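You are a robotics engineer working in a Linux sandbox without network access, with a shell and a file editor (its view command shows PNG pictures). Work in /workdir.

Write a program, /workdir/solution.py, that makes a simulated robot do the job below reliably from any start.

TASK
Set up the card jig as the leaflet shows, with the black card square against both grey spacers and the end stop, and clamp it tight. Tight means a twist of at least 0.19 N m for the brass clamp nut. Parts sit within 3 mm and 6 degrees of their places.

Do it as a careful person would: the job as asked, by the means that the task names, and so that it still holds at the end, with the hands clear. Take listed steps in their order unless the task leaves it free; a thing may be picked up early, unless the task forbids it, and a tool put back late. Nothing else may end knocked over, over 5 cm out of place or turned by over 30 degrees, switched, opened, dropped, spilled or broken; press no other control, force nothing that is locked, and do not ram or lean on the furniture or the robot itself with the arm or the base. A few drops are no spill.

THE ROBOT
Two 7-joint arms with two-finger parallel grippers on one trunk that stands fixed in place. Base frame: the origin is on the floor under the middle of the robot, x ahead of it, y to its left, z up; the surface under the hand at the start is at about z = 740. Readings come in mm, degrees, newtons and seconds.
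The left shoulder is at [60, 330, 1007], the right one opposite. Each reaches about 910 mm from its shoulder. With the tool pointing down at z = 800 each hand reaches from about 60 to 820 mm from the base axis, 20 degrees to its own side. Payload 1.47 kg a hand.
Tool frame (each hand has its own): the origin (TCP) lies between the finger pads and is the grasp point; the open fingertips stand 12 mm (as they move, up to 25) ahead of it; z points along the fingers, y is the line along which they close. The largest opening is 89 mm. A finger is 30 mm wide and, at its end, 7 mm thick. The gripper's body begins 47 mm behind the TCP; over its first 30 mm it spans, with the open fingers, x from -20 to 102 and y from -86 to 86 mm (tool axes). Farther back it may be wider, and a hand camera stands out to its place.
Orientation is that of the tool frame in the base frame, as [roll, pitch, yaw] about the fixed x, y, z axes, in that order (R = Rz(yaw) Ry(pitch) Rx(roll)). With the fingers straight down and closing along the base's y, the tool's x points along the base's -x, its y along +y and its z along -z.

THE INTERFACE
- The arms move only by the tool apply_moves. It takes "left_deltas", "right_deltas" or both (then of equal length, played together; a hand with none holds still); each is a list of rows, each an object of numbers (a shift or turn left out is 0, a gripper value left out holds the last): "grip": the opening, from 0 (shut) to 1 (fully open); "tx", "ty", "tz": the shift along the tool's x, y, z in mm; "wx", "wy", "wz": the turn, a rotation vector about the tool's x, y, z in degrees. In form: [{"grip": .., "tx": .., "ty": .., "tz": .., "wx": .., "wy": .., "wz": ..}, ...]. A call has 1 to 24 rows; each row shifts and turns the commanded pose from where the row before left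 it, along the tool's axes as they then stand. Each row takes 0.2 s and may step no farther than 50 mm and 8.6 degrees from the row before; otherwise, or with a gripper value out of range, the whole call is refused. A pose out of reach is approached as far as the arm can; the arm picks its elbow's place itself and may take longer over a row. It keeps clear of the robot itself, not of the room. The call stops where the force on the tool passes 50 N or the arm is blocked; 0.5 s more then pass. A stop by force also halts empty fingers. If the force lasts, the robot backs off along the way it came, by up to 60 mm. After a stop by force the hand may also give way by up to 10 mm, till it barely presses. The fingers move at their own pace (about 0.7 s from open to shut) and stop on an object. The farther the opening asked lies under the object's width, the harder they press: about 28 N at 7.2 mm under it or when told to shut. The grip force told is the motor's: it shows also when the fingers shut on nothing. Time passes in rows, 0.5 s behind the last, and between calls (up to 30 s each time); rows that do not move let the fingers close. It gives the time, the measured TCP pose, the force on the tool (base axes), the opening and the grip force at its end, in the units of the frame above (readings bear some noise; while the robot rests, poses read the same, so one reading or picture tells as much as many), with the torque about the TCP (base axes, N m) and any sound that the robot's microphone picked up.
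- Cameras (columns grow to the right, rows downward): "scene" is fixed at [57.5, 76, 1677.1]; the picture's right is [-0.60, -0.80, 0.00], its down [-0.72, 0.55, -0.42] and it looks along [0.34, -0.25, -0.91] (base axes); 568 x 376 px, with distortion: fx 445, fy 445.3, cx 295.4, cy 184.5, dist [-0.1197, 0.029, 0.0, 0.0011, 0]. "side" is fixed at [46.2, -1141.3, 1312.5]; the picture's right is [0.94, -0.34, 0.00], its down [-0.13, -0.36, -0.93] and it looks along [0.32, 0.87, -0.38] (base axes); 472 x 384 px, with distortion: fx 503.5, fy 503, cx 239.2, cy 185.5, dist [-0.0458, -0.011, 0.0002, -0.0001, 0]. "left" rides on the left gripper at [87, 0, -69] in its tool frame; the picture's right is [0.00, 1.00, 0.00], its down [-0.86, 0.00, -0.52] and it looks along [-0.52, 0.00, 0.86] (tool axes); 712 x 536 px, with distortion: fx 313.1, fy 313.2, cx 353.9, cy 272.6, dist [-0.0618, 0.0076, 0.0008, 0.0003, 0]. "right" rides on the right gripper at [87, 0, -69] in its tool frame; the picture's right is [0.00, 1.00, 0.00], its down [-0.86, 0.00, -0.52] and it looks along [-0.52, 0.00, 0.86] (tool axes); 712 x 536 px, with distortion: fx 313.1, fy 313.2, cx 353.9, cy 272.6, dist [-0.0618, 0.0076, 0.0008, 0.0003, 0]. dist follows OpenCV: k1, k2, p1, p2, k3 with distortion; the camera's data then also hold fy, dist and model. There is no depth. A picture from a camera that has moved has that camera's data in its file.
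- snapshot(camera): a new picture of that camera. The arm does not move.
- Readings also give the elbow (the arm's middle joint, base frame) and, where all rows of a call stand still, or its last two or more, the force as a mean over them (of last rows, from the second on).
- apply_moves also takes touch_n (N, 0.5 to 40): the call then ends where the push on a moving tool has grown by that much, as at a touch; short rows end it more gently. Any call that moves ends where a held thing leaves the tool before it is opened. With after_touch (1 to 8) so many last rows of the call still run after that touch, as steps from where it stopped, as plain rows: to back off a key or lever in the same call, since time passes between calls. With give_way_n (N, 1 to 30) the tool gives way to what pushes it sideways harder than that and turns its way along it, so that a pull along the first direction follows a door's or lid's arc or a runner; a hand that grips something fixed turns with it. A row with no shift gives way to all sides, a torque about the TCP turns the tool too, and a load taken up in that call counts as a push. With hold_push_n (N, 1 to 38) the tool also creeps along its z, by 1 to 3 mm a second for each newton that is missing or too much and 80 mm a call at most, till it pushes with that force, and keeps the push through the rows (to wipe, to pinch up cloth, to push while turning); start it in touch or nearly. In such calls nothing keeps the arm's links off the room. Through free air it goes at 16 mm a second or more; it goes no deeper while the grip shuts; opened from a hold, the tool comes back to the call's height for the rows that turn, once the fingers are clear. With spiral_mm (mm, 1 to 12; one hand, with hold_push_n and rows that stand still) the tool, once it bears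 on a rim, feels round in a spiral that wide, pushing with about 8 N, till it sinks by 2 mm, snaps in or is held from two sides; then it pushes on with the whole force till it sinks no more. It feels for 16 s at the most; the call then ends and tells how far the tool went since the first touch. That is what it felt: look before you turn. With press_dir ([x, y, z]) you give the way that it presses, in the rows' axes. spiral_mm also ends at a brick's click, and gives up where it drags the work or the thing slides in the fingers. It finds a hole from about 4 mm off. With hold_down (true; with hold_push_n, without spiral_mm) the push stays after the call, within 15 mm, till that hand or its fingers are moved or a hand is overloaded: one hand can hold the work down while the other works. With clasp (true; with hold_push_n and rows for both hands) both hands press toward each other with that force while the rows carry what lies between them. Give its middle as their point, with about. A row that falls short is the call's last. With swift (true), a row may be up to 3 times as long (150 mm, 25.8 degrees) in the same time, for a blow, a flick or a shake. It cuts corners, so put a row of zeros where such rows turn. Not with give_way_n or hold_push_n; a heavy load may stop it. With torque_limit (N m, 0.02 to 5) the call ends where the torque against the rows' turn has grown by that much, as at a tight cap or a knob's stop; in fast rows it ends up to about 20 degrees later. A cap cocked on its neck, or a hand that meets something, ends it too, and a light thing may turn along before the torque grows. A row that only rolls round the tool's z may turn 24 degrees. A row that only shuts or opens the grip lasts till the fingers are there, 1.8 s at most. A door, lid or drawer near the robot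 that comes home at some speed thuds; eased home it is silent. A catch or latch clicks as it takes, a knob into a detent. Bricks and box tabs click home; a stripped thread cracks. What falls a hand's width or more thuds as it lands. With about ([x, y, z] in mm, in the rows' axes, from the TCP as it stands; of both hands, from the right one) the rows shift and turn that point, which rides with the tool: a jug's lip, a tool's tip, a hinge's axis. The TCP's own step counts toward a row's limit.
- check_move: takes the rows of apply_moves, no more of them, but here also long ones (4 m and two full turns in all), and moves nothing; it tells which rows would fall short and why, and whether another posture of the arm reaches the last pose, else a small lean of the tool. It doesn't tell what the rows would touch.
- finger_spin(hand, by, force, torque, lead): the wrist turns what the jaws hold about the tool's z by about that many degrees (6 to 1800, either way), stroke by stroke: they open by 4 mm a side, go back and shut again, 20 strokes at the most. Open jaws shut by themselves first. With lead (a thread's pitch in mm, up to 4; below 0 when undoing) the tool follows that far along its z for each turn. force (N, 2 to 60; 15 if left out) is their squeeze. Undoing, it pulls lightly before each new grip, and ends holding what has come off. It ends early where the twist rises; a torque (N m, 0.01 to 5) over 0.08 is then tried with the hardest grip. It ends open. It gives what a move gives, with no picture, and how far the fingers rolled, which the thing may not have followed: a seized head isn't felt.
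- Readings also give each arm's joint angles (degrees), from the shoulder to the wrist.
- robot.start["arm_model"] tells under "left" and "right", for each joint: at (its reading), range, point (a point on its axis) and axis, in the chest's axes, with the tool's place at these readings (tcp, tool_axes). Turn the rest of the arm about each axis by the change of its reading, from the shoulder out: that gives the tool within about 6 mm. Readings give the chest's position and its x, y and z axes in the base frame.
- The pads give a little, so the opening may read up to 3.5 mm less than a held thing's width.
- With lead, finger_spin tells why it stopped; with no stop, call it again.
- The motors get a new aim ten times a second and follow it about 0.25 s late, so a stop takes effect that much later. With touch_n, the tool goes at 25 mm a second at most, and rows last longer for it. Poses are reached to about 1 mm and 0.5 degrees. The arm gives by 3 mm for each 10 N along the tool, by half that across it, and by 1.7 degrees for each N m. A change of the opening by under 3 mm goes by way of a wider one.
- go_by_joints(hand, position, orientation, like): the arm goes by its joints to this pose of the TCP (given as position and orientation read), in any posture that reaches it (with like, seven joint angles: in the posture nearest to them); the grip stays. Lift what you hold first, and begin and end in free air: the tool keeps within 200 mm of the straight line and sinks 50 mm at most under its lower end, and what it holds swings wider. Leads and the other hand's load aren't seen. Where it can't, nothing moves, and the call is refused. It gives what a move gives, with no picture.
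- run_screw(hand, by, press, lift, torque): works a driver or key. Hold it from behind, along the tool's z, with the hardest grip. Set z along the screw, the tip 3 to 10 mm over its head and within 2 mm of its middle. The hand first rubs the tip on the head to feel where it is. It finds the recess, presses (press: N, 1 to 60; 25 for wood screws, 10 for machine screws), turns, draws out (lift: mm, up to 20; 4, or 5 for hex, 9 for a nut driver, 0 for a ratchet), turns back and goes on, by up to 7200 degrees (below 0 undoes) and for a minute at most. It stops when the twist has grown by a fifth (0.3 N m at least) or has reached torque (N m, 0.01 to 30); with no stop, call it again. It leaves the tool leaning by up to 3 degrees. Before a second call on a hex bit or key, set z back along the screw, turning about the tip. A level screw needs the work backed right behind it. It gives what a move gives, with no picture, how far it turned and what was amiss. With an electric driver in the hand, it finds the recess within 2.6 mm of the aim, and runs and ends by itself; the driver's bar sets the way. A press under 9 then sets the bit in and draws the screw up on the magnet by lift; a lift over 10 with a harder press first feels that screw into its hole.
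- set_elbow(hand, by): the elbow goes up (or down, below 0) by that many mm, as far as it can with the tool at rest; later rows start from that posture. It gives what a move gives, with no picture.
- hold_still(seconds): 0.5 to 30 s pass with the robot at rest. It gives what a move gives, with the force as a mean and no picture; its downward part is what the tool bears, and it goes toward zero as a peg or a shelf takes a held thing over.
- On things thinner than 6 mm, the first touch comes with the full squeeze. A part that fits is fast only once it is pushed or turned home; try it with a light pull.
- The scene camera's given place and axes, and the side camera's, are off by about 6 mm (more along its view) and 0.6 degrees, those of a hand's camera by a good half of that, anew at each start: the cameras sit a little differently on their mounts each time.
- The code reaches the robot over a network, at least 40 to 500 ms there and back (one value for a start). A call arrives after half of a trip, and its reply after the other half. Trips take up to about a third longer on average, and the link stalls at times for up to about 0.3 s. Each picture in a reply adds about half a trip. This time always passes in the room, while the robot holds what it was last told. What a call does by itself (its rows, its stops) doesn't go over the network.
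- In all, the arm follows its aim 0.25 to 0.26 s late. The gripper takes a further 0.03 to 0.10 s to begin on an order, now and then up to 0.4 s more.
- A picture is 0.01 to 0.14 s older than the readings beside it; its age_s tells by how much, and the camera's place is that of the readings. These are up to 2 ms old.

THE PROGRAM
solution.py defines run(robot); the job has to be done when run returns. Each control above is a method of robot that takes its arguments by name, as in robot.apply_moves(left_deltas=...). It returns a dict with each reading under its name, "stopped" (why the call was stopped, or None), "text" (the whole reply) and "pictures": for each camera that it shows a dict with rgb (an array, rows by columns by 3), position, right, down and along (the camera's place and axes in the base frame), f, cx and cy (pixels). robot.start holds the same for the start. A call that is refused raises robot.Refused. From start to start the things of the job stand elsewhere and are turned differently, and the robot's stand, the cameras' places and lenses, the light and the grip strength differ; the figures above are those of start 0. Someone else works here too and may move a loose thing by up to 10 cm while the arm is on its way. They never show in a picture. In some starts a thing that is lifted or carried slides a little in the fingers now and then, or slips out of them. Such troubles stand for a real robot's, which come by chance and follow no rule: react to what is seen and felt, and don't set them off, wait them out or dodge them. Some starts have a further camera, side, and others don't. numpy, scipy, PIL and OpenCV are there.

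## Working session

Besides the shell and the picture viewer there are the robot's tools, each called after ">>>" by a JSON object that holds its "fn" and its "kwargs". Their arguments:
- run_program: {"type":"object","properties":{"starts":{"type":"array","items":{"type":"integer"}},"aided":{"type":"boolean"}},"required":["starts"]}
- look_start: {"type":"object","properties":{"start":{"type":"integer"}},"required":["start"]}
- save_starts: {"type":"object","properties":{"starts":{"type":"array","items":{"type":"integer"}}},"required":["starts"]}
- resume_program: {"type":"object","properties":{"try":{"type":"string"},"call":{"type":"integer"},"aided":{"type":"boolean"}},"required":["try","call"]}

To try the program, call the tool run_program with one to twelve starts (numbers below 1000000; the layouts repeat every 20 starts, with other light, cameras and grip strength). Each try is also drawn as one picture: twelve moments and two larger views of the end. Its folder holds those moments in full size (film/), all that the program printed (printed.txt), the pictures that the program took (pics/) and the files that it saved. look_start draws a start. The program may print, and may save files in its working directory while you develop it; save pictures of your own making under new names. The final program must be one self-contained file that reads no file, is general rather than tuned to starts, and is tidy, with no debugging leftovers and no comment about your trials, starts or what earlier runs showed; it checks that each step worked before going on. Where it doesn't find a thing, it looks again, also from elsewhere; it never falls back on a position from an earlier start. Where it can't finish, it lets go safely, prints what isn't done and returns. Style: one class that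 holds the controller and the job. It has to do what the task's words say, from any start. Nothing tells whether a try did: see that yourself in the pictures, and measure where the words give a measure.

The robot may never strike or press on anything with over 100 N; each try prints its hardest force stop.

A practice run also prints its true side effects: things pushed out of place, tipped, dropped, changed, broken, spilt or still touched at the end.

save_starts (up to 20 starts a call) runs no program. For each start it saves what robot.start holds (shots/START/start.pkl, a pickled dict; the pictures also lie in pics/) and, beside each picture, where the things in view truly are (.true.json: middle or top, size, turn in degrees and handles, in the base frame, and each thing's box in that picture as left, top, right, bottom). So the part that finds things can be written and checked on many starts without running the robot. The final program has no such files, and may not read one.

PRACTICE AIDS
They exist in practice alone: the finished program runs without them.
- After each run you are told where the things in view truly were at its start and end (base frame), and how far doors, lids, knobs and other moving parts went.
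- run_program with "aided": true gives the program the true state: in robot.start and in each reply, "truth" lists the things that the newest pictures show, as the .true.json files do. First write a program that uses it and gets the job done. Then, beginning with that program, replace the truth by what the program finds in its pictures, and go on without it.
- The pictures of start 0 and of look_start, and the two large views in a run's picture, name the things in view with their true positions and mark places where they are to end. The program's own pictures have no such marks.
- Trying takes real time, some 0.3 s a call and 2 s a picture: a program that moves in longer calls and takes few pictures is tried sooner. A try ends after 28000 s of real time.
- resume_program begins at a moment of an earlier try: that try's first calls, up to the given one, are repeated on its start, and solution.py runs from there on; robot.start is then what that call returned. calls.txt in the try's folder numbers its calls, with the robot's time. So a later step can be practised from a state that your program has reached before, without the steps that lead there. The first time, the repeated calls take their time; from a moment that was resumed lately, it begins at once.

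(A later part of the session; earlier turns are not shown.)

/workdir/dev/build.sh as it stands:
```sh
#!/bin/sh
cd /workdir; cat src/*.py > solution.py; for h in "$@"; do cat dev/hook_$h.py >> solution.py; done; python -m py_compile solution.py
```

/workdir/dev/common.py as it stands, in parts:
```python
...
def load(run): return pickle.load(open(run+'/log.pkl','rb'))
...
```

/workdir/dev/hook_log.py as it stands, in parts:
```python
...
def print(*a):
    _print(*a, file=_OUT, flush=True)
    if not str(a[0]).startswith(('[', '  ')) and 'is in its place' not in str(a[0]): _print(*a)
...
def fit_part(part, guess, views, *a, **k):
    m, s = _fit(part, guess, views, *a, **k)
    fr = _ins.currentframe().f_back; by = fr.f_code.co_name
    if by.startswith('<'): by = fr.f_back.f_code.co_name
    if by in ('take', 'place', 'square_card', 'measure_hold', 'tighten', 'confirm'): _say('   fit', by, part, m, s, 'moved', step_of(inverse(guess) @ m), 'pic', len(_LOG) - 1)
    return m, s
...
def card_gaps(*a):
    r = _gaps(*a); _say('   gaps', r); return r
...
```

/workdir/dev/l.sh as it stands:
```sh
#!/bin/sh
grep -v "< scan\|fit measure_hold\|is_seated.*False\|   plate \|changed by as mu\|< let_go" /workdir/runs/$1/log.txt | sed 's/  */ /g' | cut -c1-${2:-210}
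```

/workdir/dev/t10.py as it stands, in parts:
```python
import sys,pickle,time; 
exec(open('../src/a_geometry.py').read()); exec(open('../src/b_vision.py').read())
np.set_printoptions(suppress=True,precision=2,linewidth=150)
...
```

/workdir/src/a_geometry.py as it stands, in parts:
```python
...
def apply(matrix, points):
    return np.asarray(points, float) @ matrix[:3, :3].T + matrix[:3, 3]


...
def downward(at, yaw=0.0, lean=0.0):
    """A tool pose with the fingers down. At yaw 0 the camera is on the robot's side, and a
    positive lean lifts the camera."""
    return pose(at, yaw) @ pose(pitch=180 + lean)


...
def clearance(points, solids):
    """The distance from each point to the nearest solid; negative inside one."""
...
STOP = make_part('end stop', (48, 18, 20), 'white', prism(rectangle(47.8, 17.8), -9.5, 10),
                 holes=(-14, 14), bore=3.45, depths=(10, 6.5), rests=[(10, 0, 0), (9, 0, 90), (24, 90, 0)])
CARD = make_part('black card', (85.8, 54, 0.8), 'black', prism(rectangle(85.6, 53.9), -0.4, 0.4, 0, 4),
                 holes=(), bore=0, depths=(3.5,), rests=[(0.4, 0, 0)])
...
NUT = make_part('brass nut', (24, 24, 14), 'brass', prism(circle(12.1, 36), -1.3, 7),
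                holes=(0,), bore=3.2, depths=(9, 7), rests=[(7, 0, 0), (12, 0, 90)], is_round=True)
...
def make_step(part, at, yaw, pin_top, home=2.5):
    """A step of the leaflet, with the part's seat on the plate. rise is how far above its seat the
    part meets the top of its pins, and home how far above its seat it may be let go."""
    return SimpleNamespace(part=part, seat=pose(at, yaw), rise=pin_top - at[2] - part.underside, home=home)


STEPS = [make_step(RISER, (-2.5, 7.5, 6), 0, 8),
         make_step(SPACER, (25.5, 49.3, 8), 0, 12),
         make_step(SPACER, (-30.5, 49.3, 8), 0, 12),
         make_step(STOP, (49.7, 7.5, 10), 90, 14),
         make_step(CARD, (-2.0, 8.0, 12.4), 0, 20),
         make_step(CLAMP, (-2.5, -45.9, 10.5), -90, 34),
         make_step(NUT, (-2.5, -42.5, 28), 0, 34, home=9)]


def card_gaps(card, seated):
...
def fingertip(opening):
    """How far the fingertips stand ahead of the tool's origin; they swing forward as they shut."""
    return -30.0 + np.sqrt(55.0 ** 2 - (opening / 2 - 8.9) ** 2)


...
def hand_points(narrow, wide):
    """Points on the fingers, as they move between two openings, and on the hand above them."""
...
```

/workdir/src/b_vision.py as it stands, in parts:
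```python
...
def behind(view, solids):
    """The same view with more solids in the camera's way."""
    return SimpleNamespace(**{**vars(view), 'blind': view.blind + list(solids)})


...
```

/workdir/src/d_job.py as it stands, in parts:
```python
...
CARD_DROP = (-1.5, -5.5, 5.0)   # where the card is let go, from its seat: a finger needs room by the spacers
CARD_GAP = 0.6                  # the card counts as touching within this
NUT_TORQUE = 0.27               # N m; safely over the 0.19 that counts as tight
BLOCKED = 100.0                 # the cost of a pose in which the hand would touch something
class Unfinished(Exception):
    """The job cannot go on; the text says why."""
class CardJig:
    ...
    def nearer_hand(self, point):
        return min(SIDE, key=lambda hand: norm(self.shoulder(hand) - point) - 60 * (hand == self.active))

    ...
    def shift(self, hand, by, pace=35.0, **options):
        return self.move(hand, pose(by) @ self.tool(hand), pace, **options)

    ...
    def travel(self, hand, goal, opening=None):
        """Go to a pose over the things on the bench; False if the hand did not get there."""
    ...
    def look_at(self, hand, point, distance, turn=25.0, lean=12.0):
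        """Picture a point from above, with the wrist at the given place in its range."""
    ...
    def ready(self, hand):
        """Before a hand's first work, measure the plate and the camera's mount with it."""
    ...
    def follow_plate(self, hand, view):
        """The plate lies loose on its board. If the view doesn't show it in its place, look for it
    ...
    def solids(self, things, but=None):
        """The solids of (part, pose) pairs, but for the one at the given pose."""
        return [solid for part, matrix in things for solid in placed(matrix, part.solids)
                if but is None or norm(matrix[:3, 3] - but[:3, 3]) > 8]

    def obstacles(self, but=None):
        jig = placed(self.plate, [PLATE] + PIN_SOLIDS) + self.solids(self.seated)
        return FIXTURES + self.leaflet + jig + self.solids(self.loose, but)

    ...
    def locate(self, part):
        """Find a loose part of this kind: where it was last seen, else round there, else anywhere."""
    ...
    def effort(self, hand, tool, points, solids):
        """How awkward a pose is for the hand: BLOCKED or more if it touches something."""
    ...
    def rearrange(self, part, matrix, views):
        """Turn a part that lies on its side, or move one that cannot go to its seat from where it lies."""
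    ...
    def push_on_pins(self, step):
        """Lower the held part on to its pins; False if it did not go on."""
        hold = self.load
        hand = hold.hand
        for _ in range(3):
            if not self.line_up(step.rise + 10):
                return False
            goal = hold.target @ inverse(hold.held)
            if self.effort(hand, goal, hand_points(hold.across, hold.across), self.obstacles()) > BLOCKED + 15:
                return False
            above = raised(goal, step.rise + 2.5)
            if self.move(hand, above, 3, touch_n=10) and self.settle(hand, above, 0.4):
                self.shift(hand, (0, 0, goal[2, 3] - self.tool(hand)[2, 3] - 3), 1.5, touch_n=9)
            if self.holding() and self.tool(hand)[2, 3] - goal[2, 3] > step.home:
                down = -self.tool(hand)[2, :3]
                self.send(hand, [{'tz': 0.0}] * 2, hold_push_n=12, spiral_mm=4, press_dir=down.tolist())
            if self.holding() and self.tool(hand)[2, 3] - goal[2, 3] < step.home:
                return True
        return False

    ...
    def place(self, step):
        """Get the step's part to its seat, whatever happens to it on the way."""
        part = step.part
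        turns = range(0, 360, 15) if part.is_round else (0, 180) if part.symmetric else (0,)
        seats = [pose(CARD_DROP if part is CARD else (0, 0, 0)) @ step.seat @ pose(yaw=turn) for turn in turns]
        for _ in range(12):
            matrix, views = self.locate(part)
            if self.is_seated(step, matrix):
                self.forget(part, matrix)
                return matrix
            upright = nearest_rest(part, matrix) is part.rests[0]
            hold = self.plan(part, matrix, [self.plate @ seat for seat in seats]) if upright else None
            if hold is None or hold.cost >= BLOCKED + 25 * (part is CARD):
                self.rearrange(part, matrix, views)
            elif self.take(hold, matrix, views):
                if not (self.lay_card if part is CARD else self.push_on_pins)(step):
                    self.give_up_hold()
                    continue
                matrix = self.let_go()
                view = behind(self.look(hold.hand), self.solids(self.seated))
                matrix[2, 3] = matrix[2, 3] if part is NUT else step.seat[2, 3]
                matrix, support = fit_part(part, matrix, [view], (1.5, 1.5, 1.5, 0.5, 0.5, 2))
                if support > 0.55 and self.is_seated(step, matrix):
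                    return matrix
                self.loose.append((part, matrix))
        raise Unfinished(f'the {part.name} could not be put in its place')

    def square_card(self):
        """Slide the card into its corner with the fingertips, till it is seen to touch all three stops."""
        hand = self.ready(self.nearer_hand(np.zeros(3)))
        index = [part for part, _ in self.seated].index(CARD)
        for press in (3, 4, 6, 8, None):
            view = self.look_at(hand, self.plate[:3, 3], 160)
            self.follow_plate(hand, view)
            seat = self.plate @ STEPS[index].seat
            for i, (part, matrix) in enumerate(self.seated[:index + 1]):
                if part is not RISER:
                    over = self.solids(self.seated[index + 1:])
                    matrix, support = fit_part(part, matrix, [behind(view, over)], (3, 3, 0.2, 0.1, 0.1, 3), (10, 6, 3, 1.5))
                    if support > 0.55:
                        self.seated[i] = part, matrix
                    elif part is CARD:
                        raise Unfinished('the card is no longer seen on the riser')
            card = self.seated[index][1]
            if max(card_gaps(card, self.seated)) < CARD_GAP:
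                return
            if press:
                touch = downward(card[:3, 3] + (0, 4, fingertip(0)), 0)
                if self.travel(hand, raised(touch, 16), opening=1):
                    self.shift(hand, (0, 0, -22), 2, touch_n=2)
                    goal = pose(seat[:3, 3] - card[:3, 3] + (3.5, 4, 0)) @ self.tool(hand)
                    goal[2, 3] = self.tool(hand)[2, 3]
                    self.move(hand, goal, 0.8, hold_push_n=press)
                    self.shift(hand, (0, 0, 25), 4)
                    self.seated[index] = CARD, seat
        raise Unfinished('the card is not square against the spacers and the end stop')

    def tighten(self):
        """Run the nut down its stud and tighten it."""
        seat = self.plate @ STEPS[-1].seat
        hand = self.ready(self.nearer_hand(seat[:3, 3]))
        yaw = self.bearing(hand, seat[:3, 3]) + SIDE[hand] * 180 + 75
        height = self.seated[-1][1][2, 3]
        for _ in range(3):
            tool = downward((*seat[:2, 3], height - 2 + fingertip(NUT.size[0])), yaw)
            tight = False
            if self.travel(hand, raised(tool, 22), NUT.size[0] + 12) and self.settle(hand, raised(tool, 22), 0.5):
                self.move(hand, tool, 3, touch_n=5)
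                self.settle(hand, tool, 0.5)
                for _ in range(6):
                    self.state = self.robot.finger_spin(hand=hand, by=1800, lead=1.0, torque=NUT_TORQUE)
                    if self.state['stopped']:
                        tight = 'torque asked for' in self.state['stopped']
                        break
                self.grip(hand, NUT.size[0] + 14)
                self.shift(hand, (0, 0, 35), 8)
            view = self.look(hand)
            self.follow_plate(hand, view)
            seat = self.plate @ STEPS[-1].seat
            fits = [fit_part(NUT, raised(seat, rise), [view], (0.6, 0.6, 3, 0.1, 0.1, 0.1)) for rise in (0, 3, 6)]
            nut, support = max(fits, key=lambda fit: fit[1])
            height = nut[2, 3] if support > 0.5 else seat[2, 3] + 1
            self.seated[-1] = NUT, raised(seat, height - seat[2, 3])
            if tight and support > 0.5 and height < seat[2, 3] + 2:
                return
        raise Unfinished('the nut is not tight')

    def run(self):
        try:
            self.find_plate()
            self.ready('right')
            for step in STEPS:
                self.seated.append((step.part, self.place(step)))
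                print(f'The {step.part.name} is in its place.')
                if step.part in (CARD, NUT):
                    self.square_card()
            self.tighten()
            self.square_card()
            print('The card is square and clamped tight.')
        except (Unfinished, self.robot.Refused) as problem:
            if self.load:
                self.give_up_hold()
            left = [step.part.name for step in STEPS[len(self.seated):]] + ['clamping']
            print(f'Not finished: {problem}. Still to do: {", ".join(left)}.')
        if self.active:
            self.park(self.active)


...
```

```bash
cd /workdir && for r in 43 44 45 47 48 51 56 72; do echo == $r; grep -h "gaps\|fit square_card black\|square_card.*stopped" runs/012_start$r/log.txt | sed 's/  */ /g' | cut -c1-170; done
```

```text
== 43
[340 c186] fit square_card black card [-4.3 3. 12.6 -0.2 -0.1 -0.3] 1.00 moved [-0.2 -0. 0.1 -0. -0. -0. ] pic 38
[340 c186] gaps (4.37, 4.58, 2.34)
 call 189 apply_moves ['move', 'shift', 'square_card'] {'stopped': 'stopped in row 11 (right hand): the force on the tool changed by as mu'} F [0.5, -0.3, -0.2] w 0.0
[355 c194] fit square_card black card [-1.8 7.6 12.6 -0. -0. -0.3] 0.95 moved [ 0.2 -0.4 0.2 -0. -0. -0.3] pic 39
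[355 c194] gaps (-0.66, -0.31, -0.08)
[457 c254] fit square_card black card [-1.9 7.7 12.6 -0. -0. -0.2] 0.93 moved [-0.1 0.1 0.1 -0. -0. 0.1] pic 50
[457 c254] gaps (-0.68, -0.30, -0.05)
[612 c266] fit square_card black card [-2.1 7.5 12.6 -0. -0. -0.3] 0.96 moved [-0.3 -0.2 -0. -0. -0. -0.1] pic 52
[612 c266] gaps (-0.68, -0.30, -0.04)
== 44
[362 c157] fit square_card black card [-3.9 2.2 12.2 0.2 -0.3 -0.1] 1.00 moved [-1.1 0.1 0. -0. -0. -0. ] pic 35
[362 c157] gaps (4.96, 4.39, 2.05)
 call 160 apply_moves ['move', 'shift', 'square_card'] {'stopped': 'stopped in row 11 (right hand): the force on the tool changed by as mu'} F [-0.1, -0.4, 0.8] w 0.1
[377 c165] fit square_card black card [-1.8 7.3 12.4 -0. -0. -0.6] 0.95 moved [ 0.2 -0.7 0. -0. -0. -0.6] pic 36
[377 c165] gaps (0.21, -0.73, 0.06)
[497 c228] fit square_card black card [-1.6 7.2 12.5 -0. -0. -0.6] 0.92 moved [ 0.2 -0.1 0.1 -0. -0. 0. ] pic 47
[497 c228] gaps (0.22, -0.61, 0.14)
[668 c242] fit square_card black card [-1.6 6.9 12.5 -0. -0. -0.8] 0.92 moved [ 0. -0.4 0. -0. -0. -0.2] pic 49
[668 c242] gaps (0.15, -0.63, 0.12)
== 45
[305 c178] fit square_card black card [-3.3 1.9 12.1 -0. -0.4 -0.6] 1.00 moved [-0.5 0.2 0. 0. -0. 0.1] pic 35
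[305 c178] gaps (5.81, 5.48, 1.31)
 call 181 apply_moves ['move', 'shift', 'square_card'] {'stopped': 'stopped in row 10 (left hand): the force on the tool changed by as muc'} F [1.3, -0.2, 0.1] w 0.2
[318 c186] fit square_card black card [-2.2 6.5 12.3 0. -0. -0.7] 1.00 moved [-0.2 -1.5 -0.1 0. -0. -0.7] pic 36
[318 c186] gaps (1.09, 0.59, -0.24)
 call 189 apply_moves ['move', 'shift', 'square_card'] {'stopped': 'stopped in row 11 (left hand): the force on the tool changed by as muc'} F [0.0, 0.2, 1.3] w 0.0
[330 c194] fit square_card black card [-1.9 7.8 12.5 -0. -0. -0.6] 0.93 moved [ 0.1 -0.2 0.1 -0. -0. -0.6] pic 37
[330 c194] gaps (0.05, -0.33, -0.02)
[432 c252] fit square_card black card [-2. 7.6 12.5 -0. -0. -0.7] 0.94 moved [-0.1 -0.3 -0. -0. -0. -0.1] pic 48
[432 c252] gaps (-0.09, -0.47, -0.19)
[594 c268] fit square_card black card [-2.2 7.4 12.5 0. -0. -0.9] 0.93 moved [-0.2 -0.2 0. 0. -0. -0.3] pic 50
[594 c268] gaps (0.07, -0.39, -0.10)
== 47
[359 c191] fit square_card black card [-3.5 1.9 12.3 -0.2 -0.5 0. ] 1.00 moved [-0.5 -0.2 0.1 -0. -0. -0. ] pic 41
[359 c191] gaps (5.06, 6.08, 1.38)
 call 194 apply_moves ['move', 'shift', 'square_card'] {'stopped': 'stopped in row 10 (right hand): the force on the tool changed by as mu'} F [-0.1, 0.0, 0.0] w 0.0
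[372 c199] fit square_card black card [-1.9 8.1 12.4 -0. -0. -0.2] 0.97 moved [ 0.1 0.1 0. -0. -0. -0.2] pic 42
[372 c199] gaps (-0.88, -0.24, -0.12)
[475 c258] fit square_card black card [-1.8 8.2 12.5 -0. -0. -0.3] 0.97 moved [ 0.2 0.1 0.1 -0. -0. -0.1] pic 53
[475 c258] gaps (-0.87, -0.20, -0.07)
[636 c277] fit square_card black card [-2.2 8.2 12.6 -0. -0.1 -0.4] 0.97 moved [-0.4 -0.1 0.1 -0. -0. -0.1] pic 55
[636 c277] gaps (-0.87, -0.13, 0.09)
== 48
[350 c174] fit square_card black card [-3.9 3.4 12.4 0.1 -0.2 -0.1] 1.00 moved [ 0.2 0.2 0. -0. -0. -0. ] pic 39
[350 c174] gaps (5.09, 4.41, 1.74)
 call 177 apply_moves ['move', 'shift', 'square_card'] {'stopped': 'stopped in row 10 (right hand): the force on the tool changed by as mu'} F [0.0, -0.1, 0.0] w 0.0
[365 c182] fit square_card black card [-1.8 8.6 12.5 -0. -0. 0. ] 0.94 moved [ 0.2 0.6 0.1 -0. -0. 0. ] pic 40
[365 c182] gaps (-0.06, -0.47, 0.34)
[508 c255] fit square_card black card [-1.8 8.7 12.6 -0. -0. 0. ] 0.91 moved [ 0.1 0.1 0.1 -0. -0. -0. ] pic 55
[508 c255] gaps (0.09, -0.34, 0.45)
[670 c273] fit square_card black card [-2.5 8.8 12.7 -0. -0.1 -0.2] 0.93 moved [-0.8 0. 0.1 -0. -0. -0.3] pic 57
[670 c273] gaps (0.05, -0.29, 0.46)
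== 51
[325 c184] fit square_card black card [-3.6 2.8 12.2 -0. -0.3 -0.2] 1.00 moved [-0.1 -0.1 0. 0. -0. -0.1] pic 39
[325 c184] gaps (4.83, 4.62, 1.90)
 call 187 apply_moves ['move', 'shift', 'square_card'] {'stopped': 'stopped in row 10 (left hand): the force on the tool changed by as muc'} F [-0.3, -0.3, 1.0] w 0.1
[339 c192] fit square_card black card [-1.7 8.2 12.5 0. -0. -1. ] 0.95 moved [ 0.3 0.2 0.1 0. -0. -1. ] pic 40
[339 c192] gaps (-0.34, -0.92, 0.16)
[478 c265] fit square_card black card [-2. 8.3 12.5 -0. -0. -0.9] 0.95 moved [-0.2 0.1 0. -0. -0. 0. ] pic 54
[478 c265] gaps (-0.22, -1.03, -0.03)
[655 c283] fit square_card black card [-2.2 8.3 12.5 -0. -0. -1.2] 0.95 moved [-0.2 0. -0. -0. -0. -0.2] pic 56
[655 c283] gaps (-0.17, -0.96, 0.08)
== 56
[389 c177] fit square_card black card [-3.9 1.9 12.5 0. -0.3 -0.1] 1.00 moved [-0.6 0. 0.1 -0. -0. 0. ] pic 35
[389 c177] gaps (6.40, 5.93, 1.43)
 call 180 apply_moves ['move', 'shift', 'square_card'] {'stopped': 'stopped in row 11 (right hand): the force on the tool changed by as mu'} F [0.3, 1.1, -0.1] w 0.0
[406 c185] fit square_card black card [-2.2 7.9 12.5 -0. -0. -1.1] 0.97 moved [-0.2 -0.1 0.1 -0. -0. -1.1] pic 36
[406 c185] gaps (0.84, -0.35, 0.24)
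 call 188 apply_moves ['move', 'shift', 'square_card'] {'stopped': 'stopped in row 10 (right hand): the force on the tool changed by as mu'} F [0.8, -0.6, 0.4] w 0.0
[421 c193] fit square_card black card [-2.3 8.1 12.5 -0. -0. -0.9] 0.97 moved [-0.3 0.1 0.1 -0. -0. -0.9] pic 37
[421 c193] gaps (0.58, -0.23, 0.34)
[538 c250] fit square_card black card [-2. 8. 12.6 -0. -0. -0.7] 0.96 moved [ 0.4 -0.1 0.1 -0. -0. 0.2] pic 48
[538 c250] gaps (0.60, -0.23, 0.33)
[710 c266] fit square_card black card [-2.2 8. 12.6 -0. -0. -0.9] 0.97 moved [-0.2 0. -0. -0. -0. -0.2] pic 50
[710 c266] gaps (0.64, -0.14, 0.32)
 call 269 apply_moves ['move', 'shift', 'square_card'] {'stopped': 'stopped in row 10 (right hand): the force on the tool changed by as mu'} F [-1.1, 0.1, 1.6] w 0.1
[725 c274] fit square_card black card [-2.1 7.9 12.5 -0. -0. -0.9] 0.97 moved [-0.1 -0.1 0.1 -0. -0. -0.9] pic 51
[725 c274] gaps (0.79, -0.04, 0.31)
 call 277 apply_moves ['move', 'shift', 'square_card'] {'stopped': 'stopped in row 11 (right hand): the force on the tool changed by as mu'} F [-0.6, 0.0, 1.5] w 0.0
[740 c282] fit square_card black card [-2.1 7.8 12.5 0. -0. -0.8] 0.97 moved [-0.1 -0.2 0.1 -0. -0. -0.8] pic 52
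[740 c282] gaps (0.77, -0.04, 0.22)
 call 285 apply_moves ['move', 'shift', 'square_card'] {'stopped': 'stopped in row 11 (right hand): the force on the tool changed by as mu'} F [-0.3, 0.3, 0.8] w 0.1
[754 c290] fit square_card black card [-2.1 7.8 12.5 -0. -0. -0.9] 0.97 moved [-0.1 -0.2 0.1 -0. -0. -0.9] pic 53
[754 c290] gaps (0.76, -0.02, 0.22)
 call 293 apply_moves ['move', 'shift', 'square_card'] {'stopped': 'stopped in row 11 (right hand): the force on the tool changed by as mu'} F [0.0, 0.3, -0.2] w 0.0
[769 c298] fit square_card black card [-1.9 7.9 12.4 -0. -0. -0.9] 0.98 moved [ 0.1 -0.1 0. -0. -0. -0.9] pic 54
[769 c298] gaps (0.71, -0.01, 0.12)
== 72
[318 c168] fit square_card black card [-3.9 1.6 12.1 0.1 -0.3 -0.2] 1.00 moved [-0.4 -0.2 0.2 0. -0. -0.1] pic 38
[318 c168] gaps (6.14, 5.76, 0.86)
 call 171 apply_moves ['move', 'shift', 'square_card'] {'stopped': 'stopped in row 11 (right hand): the force on the tool changed by as mu'} F [0.2, 0.3, 0.1] w 0.0
[331 c176] fit square_card black card [-2.2 8.4 12.5 -0. -0. -0.5] 0.95 moved [-0.2 0.4 0.1 -0. -0. -0.5] pic 39
[331 c176] gaps (-0.39, -0.73, -0.06)
[535 c268] fit square_card black card [-2. 7.9 12.5 -0. -0. -0.8] 0.94 moved [ 0.2 -0.5 0.1 -0. -0. -0.4] pic 58
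[535 c268] gaps (-0.38, -0.65, 0.16)
[699 c285] fit square_card black card [-1.9 7.6 12.5 -0. -0. -0.8] 0.95 moved [ 0.1 -0.3 0. -0. -0. 0. ] pic 60
[699 c285] gaps (-0.36, -0.54, 0.14)
```

```bash
cd /workdir && cat > dev/t30.py <<'E'
exec(open('/workdir/dev/common.py').read())
D=load('/workdir/runs/012_start56')
e=D['log'][-1]
for t in e['truth']: print({k:v for k,v in t.items() if k not in('box',)})
E
python dev/t30.py | cut -c1-300; ls runs/012_start56
```

```text
{'name': 'riser block', 'centre': [471.0, -92.0, 766.0], 'size': [48.0, 72.0, 12.0], 'yaw': -90.0, 'tilt': 0, 'foot_top_z': [760.0, 772.0]}
{'name': 'end stop', 'centre': [523.0, -92.0, 770.0], 'size': [48.0, 18.0, 20.0], 'yaw': 89.0, 'tilt': 0, 'foot_top_z': [760.0, 780.0]}
{'name': 'grey spacer', 'centre': [442.0, -50.0, 768.0], 'size': [29.0, 28.0, 16.0], 'yaw': 84.0, 'tilt': 0, 'foot_top_z': [760.0, 776.0]}
{'name': 'grey spacer', 'centre': [498.0, -50.0, 768.0], 'size': [29.0, 28.0, 16.0], 'yaw': -13.0, 'tilt': 0, 'foot_top_z': [760.0, 776.0]}
{'name': 'metal card', 'centre': [471.0, -92.0, 772.0], 'size': [54.0, 86.0, 1.0], 'yaw': -91.0, 'tilt': 0, 'foot_top_z': [772.0, 773.0]}
{'name': 'toe clamp', 'centre': [471.0, -146.0, 770.0], 'size': [69.0, 22.0, 21.0], 'yaw': -90.0, 'tilt': 0, 'foot_top_z': [760.0, 781.0]}
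{'name': 'brass clamp nut', 'centre': [470.0, -143.0, 788.0], 'size': [24.0, 23.0, 14.0], 'yaw': -103.0, 'tilt': 0, 'foot_top_z': [781.0, 795.0]}
{'name': 'jig plate', 'centre': [473.0, -100.0, 771.0], 'size': [165.0, 135.0, 46.0], 'yaw': -90.0, 'tilt': 0, 'foot_top_z': [748.0, 794.0]}
{'name': 'card jig board', 'centre': [465.0, -105.0, 751.0], 'size': [390.0, 200.0, 22.0], 'yaw': -90.0, 'tilt': 0, 'foot_top_z': [740.0, 762.0]}
{'name': 'card jig leaflet', 'centre': [742.0, -111.0, 864.0], 'size': [400.0, 183.0, 248.0], 'yaw': -90.0, 'tilt': 0, 'foot_top_z': [740.0, 988.0]}
{'name': 'hose fitting', 'centre': [505.0, 135.0, 765.0], 'size': [16.0, 16.0, 29.0], 'yaw': -90.0, 'tilt': 0, 'foot_top_z': [751.0, 780.0]}
{'name': 'flange disc', 'centre': [415.0, 150.0, 752.0], 'size': [68.0, 68.0, 8.0], 'yaw': -80.0, 'tilt': 0, 'foot_top_z': [748.0, 756.0]}
{'name': 'suction cup', 'centre': [397.0, 295.0, 759.0], 'size': [25.0, 25.0, 22.0], 'yaw': -90.0, 'tilt': 0, 'foot_top_z': [748.0, 770.0]}
{'name': 'cup stem', 'centre': [505.0, 195.0, 770.0], 'size': [16.0, 18.0, 43.0], 'yaw': -90.0, 'tilt': 0, 'foot_top_z': [749.0, 792.0]}
{'name': 'steel flange nut', 'centre': [397.0, 355.0, 755.0], 'size': [24.0, 23.0, 14.0], 'yaw': -90.0, 'tilt': 0, 'foot_top_z': [748.0, 762.0]}
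{'name': 'filter plug', 'centre': [620.0, -291.0, 628.0], 'size': [36.0, 40.0, 43.0], 'yaw': 0.0, 'tilt': 90, 'foot_top_z': [608.0, 648.0]}
calls.txt
film
film.png
log.pkl
log.txt
pics
printed.txt
solution.py
```

```bash
cd /workdir && for r in 43 47 51; do echo == $r; dev/l.sh 012_start$r 200 | grep -B5 -A14 "give_up_hold" | grep -v "fit place\|is_seated" | head -48; done
```

```text
== 43
[174 c95] fit take grey spacer [129.6 285. -12. 0. -0. 0.7] 0.92 moved [-0.1 0. 0. 0. -0. 0.2] pic 22
[180 c100] < take -> True held [ 0.1 0. 22.2 180. -0.1 -165. ] w 28.90
 call 102 apply_moves ['move', 'travel', '_travel2'] {'stopped': 'stopped in row 9 (left hand): the held thing left the tool; the comman'} F [0.8, -0.5, 1.3] w 0.0
[185 c102] !! travel failed left [-30.5 49.3 52.2 180. 0.1 105. ] at [ 95.8 236.3 52.8 -179.6 0. -108.2] (6.90, 7.80, 12.40, 136.40, -2.90, 35.60, -86.50) stretch 362.21 wrist 334.66
[185 c102] < push_on_pins -> False [ 95.9 236.1 30.6 -0.4 -0. 56.8]
[185 c102] > give_up_hold
The grey spacer slipped out of the fingers.
[188 c104] < give_up_hold -> None
[196 c110] < inspect grey spacer [ 95.9 236.1 -12. ] -> ([117.4 268.4 -12. -0. 0. -1.4], (view, view))
[196 c110] < plan grey spacer [117.4 268.4 -12. -0. 0. -1.4] -> {part=grey spacer hand=left held=[ -0. 0. 22.7 180. 0. 180. ] across=29.00 room=7 cost=6.17 target=[-30.5 49.3 8. 0. 0. -75. ]}
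[202 c112] fit take grey spacer [117.6 268.5 -11.9 0. -0. -3.1] 0.94 moved [ 0.1 0.1 0. 0. -0. 0. ] pic 25
[208 c116] < take -> True held [ -1.3 0. 22.6 -180. 0. 180. ] w 27.50
[218 c120] < measure_hold -> True [ -0.9 0.1 22.5 180. -0.3 180. ] pic 26
[228 c127] < push_on_pins -> True [-30.7 48.9 8.5 -0.3 -0. -74.9]
The grey spacer is in its place.
[251 c139] < inspect end stop [ -63.6 -141.9 -1.4] -> ([ -63.7 -142.6 -2.1 -0. -0. 165.2], (view, view))
[251 c139] < plan end stop [ -63.7 -142.6 -2.1 -0. -0. 165.2] -> {part=end stop hand=left held=[ -0. 0. 28.5 180. 0. -0. ] across=18.00 room=7 cost=14.96 target=[49.7 7.5 10. 0. 0. 90. ]}
 call 142 go_by_joints left [63.9, -59.6, -37.5, 135.4, -31.8, 96.8, -101.6] -> [15.0, 3.2, 36.3, 115.2, -2.1, 62.4, -138.5]
[267 c144] fit take end stop [ -63.2 -142.4 -1.9 -0. -0. 165.4] 0.98 moved [-0.3 -0.1 0. -0. -0. 0.1] pic 30
[273 c148] < take -> True held [ 0.1 0. 27.1 -180. -0.2 0. ] w 17.90
== 47
[252 c127] fit take end stop [ 11.5 -122. -1.6 0. -0. 14. ] 0.96 moved [ 0.2 0.3 0. -0. -0. 0.2] pic 30
[258 c132] < take -> True held [ 0.6 0. 29.4 180. 0.1 180. ] w 17.90
 call 134 apply_moves ['move', 'travel', '_travel2'] {'stopped': 'stopped in row 14 (right hand): the held thing left the tool; the comm'} F [0.3, 0.8, 0.7] w 0.0
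[263 c134] !! travel failed right [ 49.7 6.9 63.4 -180. -0.1 90. ] at [ 46.7 -2.8 84.2 -179.8 -0.3 98.7] (-23.20, 19.40, 46.10, 120.90, -18.60, 47.00, -64.50) stretch 426.81 wrist 111.92
[263 c134] < push_on_pins -> False [ 46.5 -2.1 54.8 -0.2 0.2 -81.3]
[263 c134] > give_up_hold
The end stop slipped out of the fingers.
[266 c136] < give_up_hold -> None
[279 c142] < inspect end stop [46.5 -2.1 10. ] -> ([ 55.4 -39.6 10.2 -0. 0. -117.5], (view, view))
[279 c142] < plan end stop [ 55.4 -39.6 10.2 -0. 0. -117.5] -> {part=end stop hand=right held=[ -0. 0. 28.5 180. 0. -0. ] across=18.00 room=7 cost=14.94 target=[49.7 7.5 10. 0. 0. 90. ]}
[294 c145] fit take end stop [ 55.4 -39.7 10.2 0. 0. -117.6] 0.92 moved [ 0.1 0. 0. 0. 0. -0. ] pic 33
[299 c148] < take -> True held [ 1. 0. 30. 180. -0.1 0. ] w 17.90
[308 c153] < measure_hold -> True [ 1.5 0.1 30.4 -180. -0.1 -0. ] pic 34
[317 c160] < push_on_pins -> True [50.4 7.9 11.1 -0.4 -0.1 90. ]
The end stop is in its place.
[330 c169] < inspect black card [ 40.2 146.2 0.4] -> ([ 40.7 145.5 0.4 -0. -0. -0. ], (view, view))
[330 c169] < plan black card [ 40.7 145.5 0.4 -0. -0. -0. ] -> {part=black card hand=right held=[ -0. 0. 18.8 180. 0. 180. ] across=54.00 room=7 cost=111.57 target=[-3.5 2.5 17.4 0. 0. 0. ]}
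[336 c171] fit take black card [ 40.9 145.6 0.4 -0. -0. -0.1] 0.98 moved [ 0.1 0.1 -0. 0. -0. -0. ] pic 38
[341 c174] < take -> True held [ -0.6 0. 19.1 180. -0.3 -180. ] w 54.60
[346 c178] < measure_hold -> True [ -1. 0.3 19.5 -179.8 0.3 -180. ] pic 39
== 51
[85 c42] fit take riser block [121.5 86.4 -9.5 0.3 -6.7 173.3] 1.00 moved [-0.2 -0.3 0. 0. 0. -0. ] pic 12
[95 c50] < take -> True held [ 0.3 0. 21.1 -180. 0. 0. ] w 48.20
 call 51 apply_moves ['move', 'shift', 'rise'] {'stopped': 'stopped in row 4 (left hand): the held thing left the tool; the comman'} F [-0.1, 0.1, 0.1] w 0.0
[97 c51] !! travel failed left [ -2.2 7.5 45.1 180. 0. -180. ] at [ 124.1 88.8 51.8 -179.8 -6.6 173.2] (-1.20, 33.00, 31.00, 102.60, -16.80, 55.90, -149.80) stretch 410.34 wrist 41.97
[97 c51] < push_on_pins -> False [121.3 89. 30.8 0.2 -6.6 173.2]
[97 c51] > give_up_hold
The riser block slipped out of the fingers.
[100 c53] < give_up_hold -> None
[108 c59] < inspect riser block [121.3 89. -14. ] -> ([124.7 87.6 -9.7 0.7 -6.2 170.7], (view, view))
[108 c59] < plan riser block [124.7 87.6 -9.7 0.7 -6.2 170.7] -> {part=riser block hand=left held=[ 0. 0. 20.9 180. 0. -0. ] across=48.00 room=7 cost=0.03 target=[ -2.5 7.5 6. 0. 0. 180. ]}
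[112 c61] fit take riser block [125.3 87.9 -9.7 0.3 -6.8 170.7] 0.95 moved [-0.3 -0.2 0.1 -0. 0.1 -0.1] pic 15
[119 c66] < take -> True held [ 0.6 0. 20.9 -180. 0.1 0. ] w 48.10
[123 c70] < measure_hold -> True [ 1.3 0.1 21.1 -179.8 -0.6 -0. ] pic 16
[132 c77] < push_on_pins -> True [ -2.8 7.8 5.7 -0.4 0.2 -179.9]
The riser block is in its place.
[145 c86] < inspect grey spacer [139.6 238.2 -11.8] -> ([139.9 238.3 -12. -0. 0. 0.8], (view, view))
[145 c86] < plan grey spacer [139.9 238.3 -12. -0. 0. 0.8] -> {part=grey spacer hand=left held=[ -0. -0. 22.7 -180. 0. -165. ] across=29.00 room=7 cost=3.21 target=[25.5 49.3 8. 0. 0. 60. ]}
[154 c88] fit take grey spacer [139.9 238.5 -11.9 -0. -0. 0.9] 0.90 moved [ 0. 0.1 0. -0. -0. 0.1] pic 20
[160 c92] < take -> True held [ -0.4 0. 22.5 180. -0.1 -165. ] w 28.50
[164 c95] < measure_hold -> True [ -0. 0.1 22.8 -180. 0.2 -165. ] pic 21
--
[417 c232] fit take brass nut [-102.5 21.8 -4.8 0. 0. 0.7] 0.99 moved [ 0.1 0.1 0. 0. 0. -0. ] pic 48
[422 c235] < take -> True held [ 0.8 0. 22.8 180. -0. -179.9] w 22.70
 call 237 apply_moves ['move', 'travel', '_travel2'] {'stopped': 'stopped in row 2 (right hand): the held thing left the tool; the comma'} F [0.3, -1.2, -0.8] w 0.0
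[425 c237] !! travel failed right [ -2.1 -41.8 73.8 -180. 0. -119.9] at [-103.3 20.7 60.1 -179.9 0. 179.4] (26.20, 8.30, 27.20, 135.00, -6.30, 37.90, -121.40) stretch 392.17 wrist 338.46
[425 c237] < push_on_pins -> False [-104.1 20.7 37.3 -0.1 0. -0.6]
[425 c237] > give_up_hold
The brass nut slipped out of the fingers.
[428 c239] < give_up_hold -> None
[435 c245] < inspect brass nut [-104.1 20.7 -5. ] -> ([-105.3 28.2 -5. -0. 0. -0.3], (view, view))
[435 c245] < plan brass nut [-105.3 28.2 -5. -0. 0. -0.3] -> {part=brass nut hand=right held=[ 0. 0. 22.9 180. 0. 180. ] across=24.00 room=7 cost=1.00 target=[ -2.5 -42.5 28. 0. 0. 60. ]}
[442 c247] fit take brass nut [-105.2 28.1 -4.9 0. 0. -0.9] 1.00 moved [ 0.1 -0. 0. 0. 0. -0. ] pic 51
[448 c251] < take -> True held [ 0.7 0. 24.3 -180. -0.1 179.6] w 22.70
[459 c255] < measure_hold -> True [ 1.8 0.1 25.1 180. -1. 179.6] pic 52
[464 c258] < push_on_pins -> True [ -2.6 -42.5 34. -0.1 -0.2 60.3]
The brass nut is in its place.
[478 c265] fit square_card grey spacer [26. 49.1 8.2 0. -0.4 59.6] 0.80 moved [-0. 0.6 0. 0. -0. 0. ] pic 54
[478 c265] fit square_card grey spacer [ -30.7 49.2 8.3 0.1 0. -107.6] 0.75 moved [ 0. -0.2 -0. -0. -0. -1.6] pic 54
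[478 c265] fit square_card end stop [ 49.9 7.9 10.1 0.1 -0.1 -91. ] 0.79 moved [-0.2 -0.4 -0. -0. -0. 0.1] pic 54
[478 c265] fit square_card black card [-2. 8.3 12.5 -0. -0. -0.9] 0.95 moved [-0.2 0.1 0. -0. -0. 0. ] pic 54
[478 c265] gaps (-0.22, -1.03, -0.03)
```

```bash
cd /workdir && python - <<'E'
import re
p='src/d_job.py'; s=open(p).read()
s=s.replace("""            if self.effort(hand, goal, hand_points(hold.across, hold.across), self.obstacles()) > BLOCKED + 15:
                return False
""","""            if clearance(apply(goal, hand_points(hold.across, hold.across)), self.obstacles()).min() < -2:
                return False
""")
s=s.replace("""        for _ in range(12):
            matrix, views = self.locate(part)
""","""        affordable = BLOCKED + 25 * (part is CARD)      # the fingertips come close to what the card lies on
        for _ in range(12):
            matrix, views = self.locate(part)
""")
s=s.replace("""            if hold is None or hold.cost >= BLOCKED + 25 * (part is CARD):
                self.rearrange(part, matrix, views)
""","""            if hold is None or hold.cost >= affordable:
                self.rearrange(part, matrix, views)
                affordable = max(affordable, BLOCKED + 25 * upright)
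""")
a=s.index("    def square_card(self):"); b=s.index("    def tighten(self):")
s=s[:a]+'''    def card_gap(self):
        """Look at the card on the riser. Gives its widest gap to the spacers and the end stop."""
        hand = self.ready(self.nearer_hand(np.zeros(3)))
        for turn in (25, 60, 100):
            view = self.look_at(hand, self.plate[:3, 3], 160, turn)
            self.follow_plate(hand, view)
            view = behind(view, self.solids(self.seated[CARD_STEP + 1:]))
            for i, (part, matrix) in enumerate(self.seated[1:CARD_STEP + 1], 1):
                matrix, support = fit_part(part, matrix, [view], (3, 3, 0.2, 0.1, 0.1, 3), (10, 6, 3, 1.5))
                if support > 0.55:
                    self.seated[i] = part, matrix
                    if part is CARD:
                        return max(card_gaps(matrix, self.seated))
        raise Unfinished('the card is no longer seen on the riser')

    def square_card(self):
        """Slide the card into its corner with the shut fingertips, which slip on once it is there:
        up to the spacers, along them to the end stop, and against the spacers again."""
        for press in (3, 4, 6, 8):
            if self.card_gap() < CARD_GAP:
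                return
            hand, card, seat = self.active, self.seated[CARD_STEP][1], self.plate @ STEPS[CARD_STEP].seat
            x, y, _ = seat[:3, 3] - card[:3, 3]
            if self.travel(hand, downward(card[:3, 3] + (0, 1, fingertip(0) + 16)), opening=1):
                self.shift(hand, (0, 0, -22), 2, touch_n=2)
                for stroke in ((0, y + 3, 0), (x + 3, 1.5, 0), (0, 3, 0)):
                    self.shift(hand, stroke, 0.8, hold_push_n=press)
                self.shift(hand, (0, 0, 25), 4)
                self.seated[CARD_STEP] = CARD, seat
        self.check_card()

    def check_card(self):
        if self.card_gap() > 2 * CARD_GAP:
            raise Unfinished('the card is not square against the spacers and the end stop')

'''+s[b:]
s=s.replace("""                self.seated.append((step.part, self.place(step)))
""","""                matrix = self.place(step)
                self.seated.append((step.part, matrix if step.part in (CARD, NUT) else self.plate @ step.seat))
""")
s=s.replace("""            self.tighten()
            self.square_card()
""","""            self.tighten()
            self.check_card()
""")
s=s.replace("CARD_GAP = 0.6                  # the card counts as touching within this","CARD_GAP = 0.5                  # a gap that a picture can tell from none")
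open(p,'w').write(s)
p='src/a_geometry.py'; s=open(p).read()
s=s.replace("""         make_step(NUT, (-2.5, -42.5, 28), 0, 34, home=9)]
""","""         make_step(NUT, (-2.5, -42.5, 28), 0, 34, home=9)]
CARD_STEP = 4
""")
s=s.replace("depths=(10, 6.5), rests=[(10, 0, 0)","depths=(10, 6.3), rests=[(10, 0, 0)")
open(p,'w').write(s)
E
sed -i "s/'take', 'place', 'square_card'/'take', 'place', 'card_gap'/" dev/hook_log.py; sh dev/build.sh log
```

```text
(no output)
```

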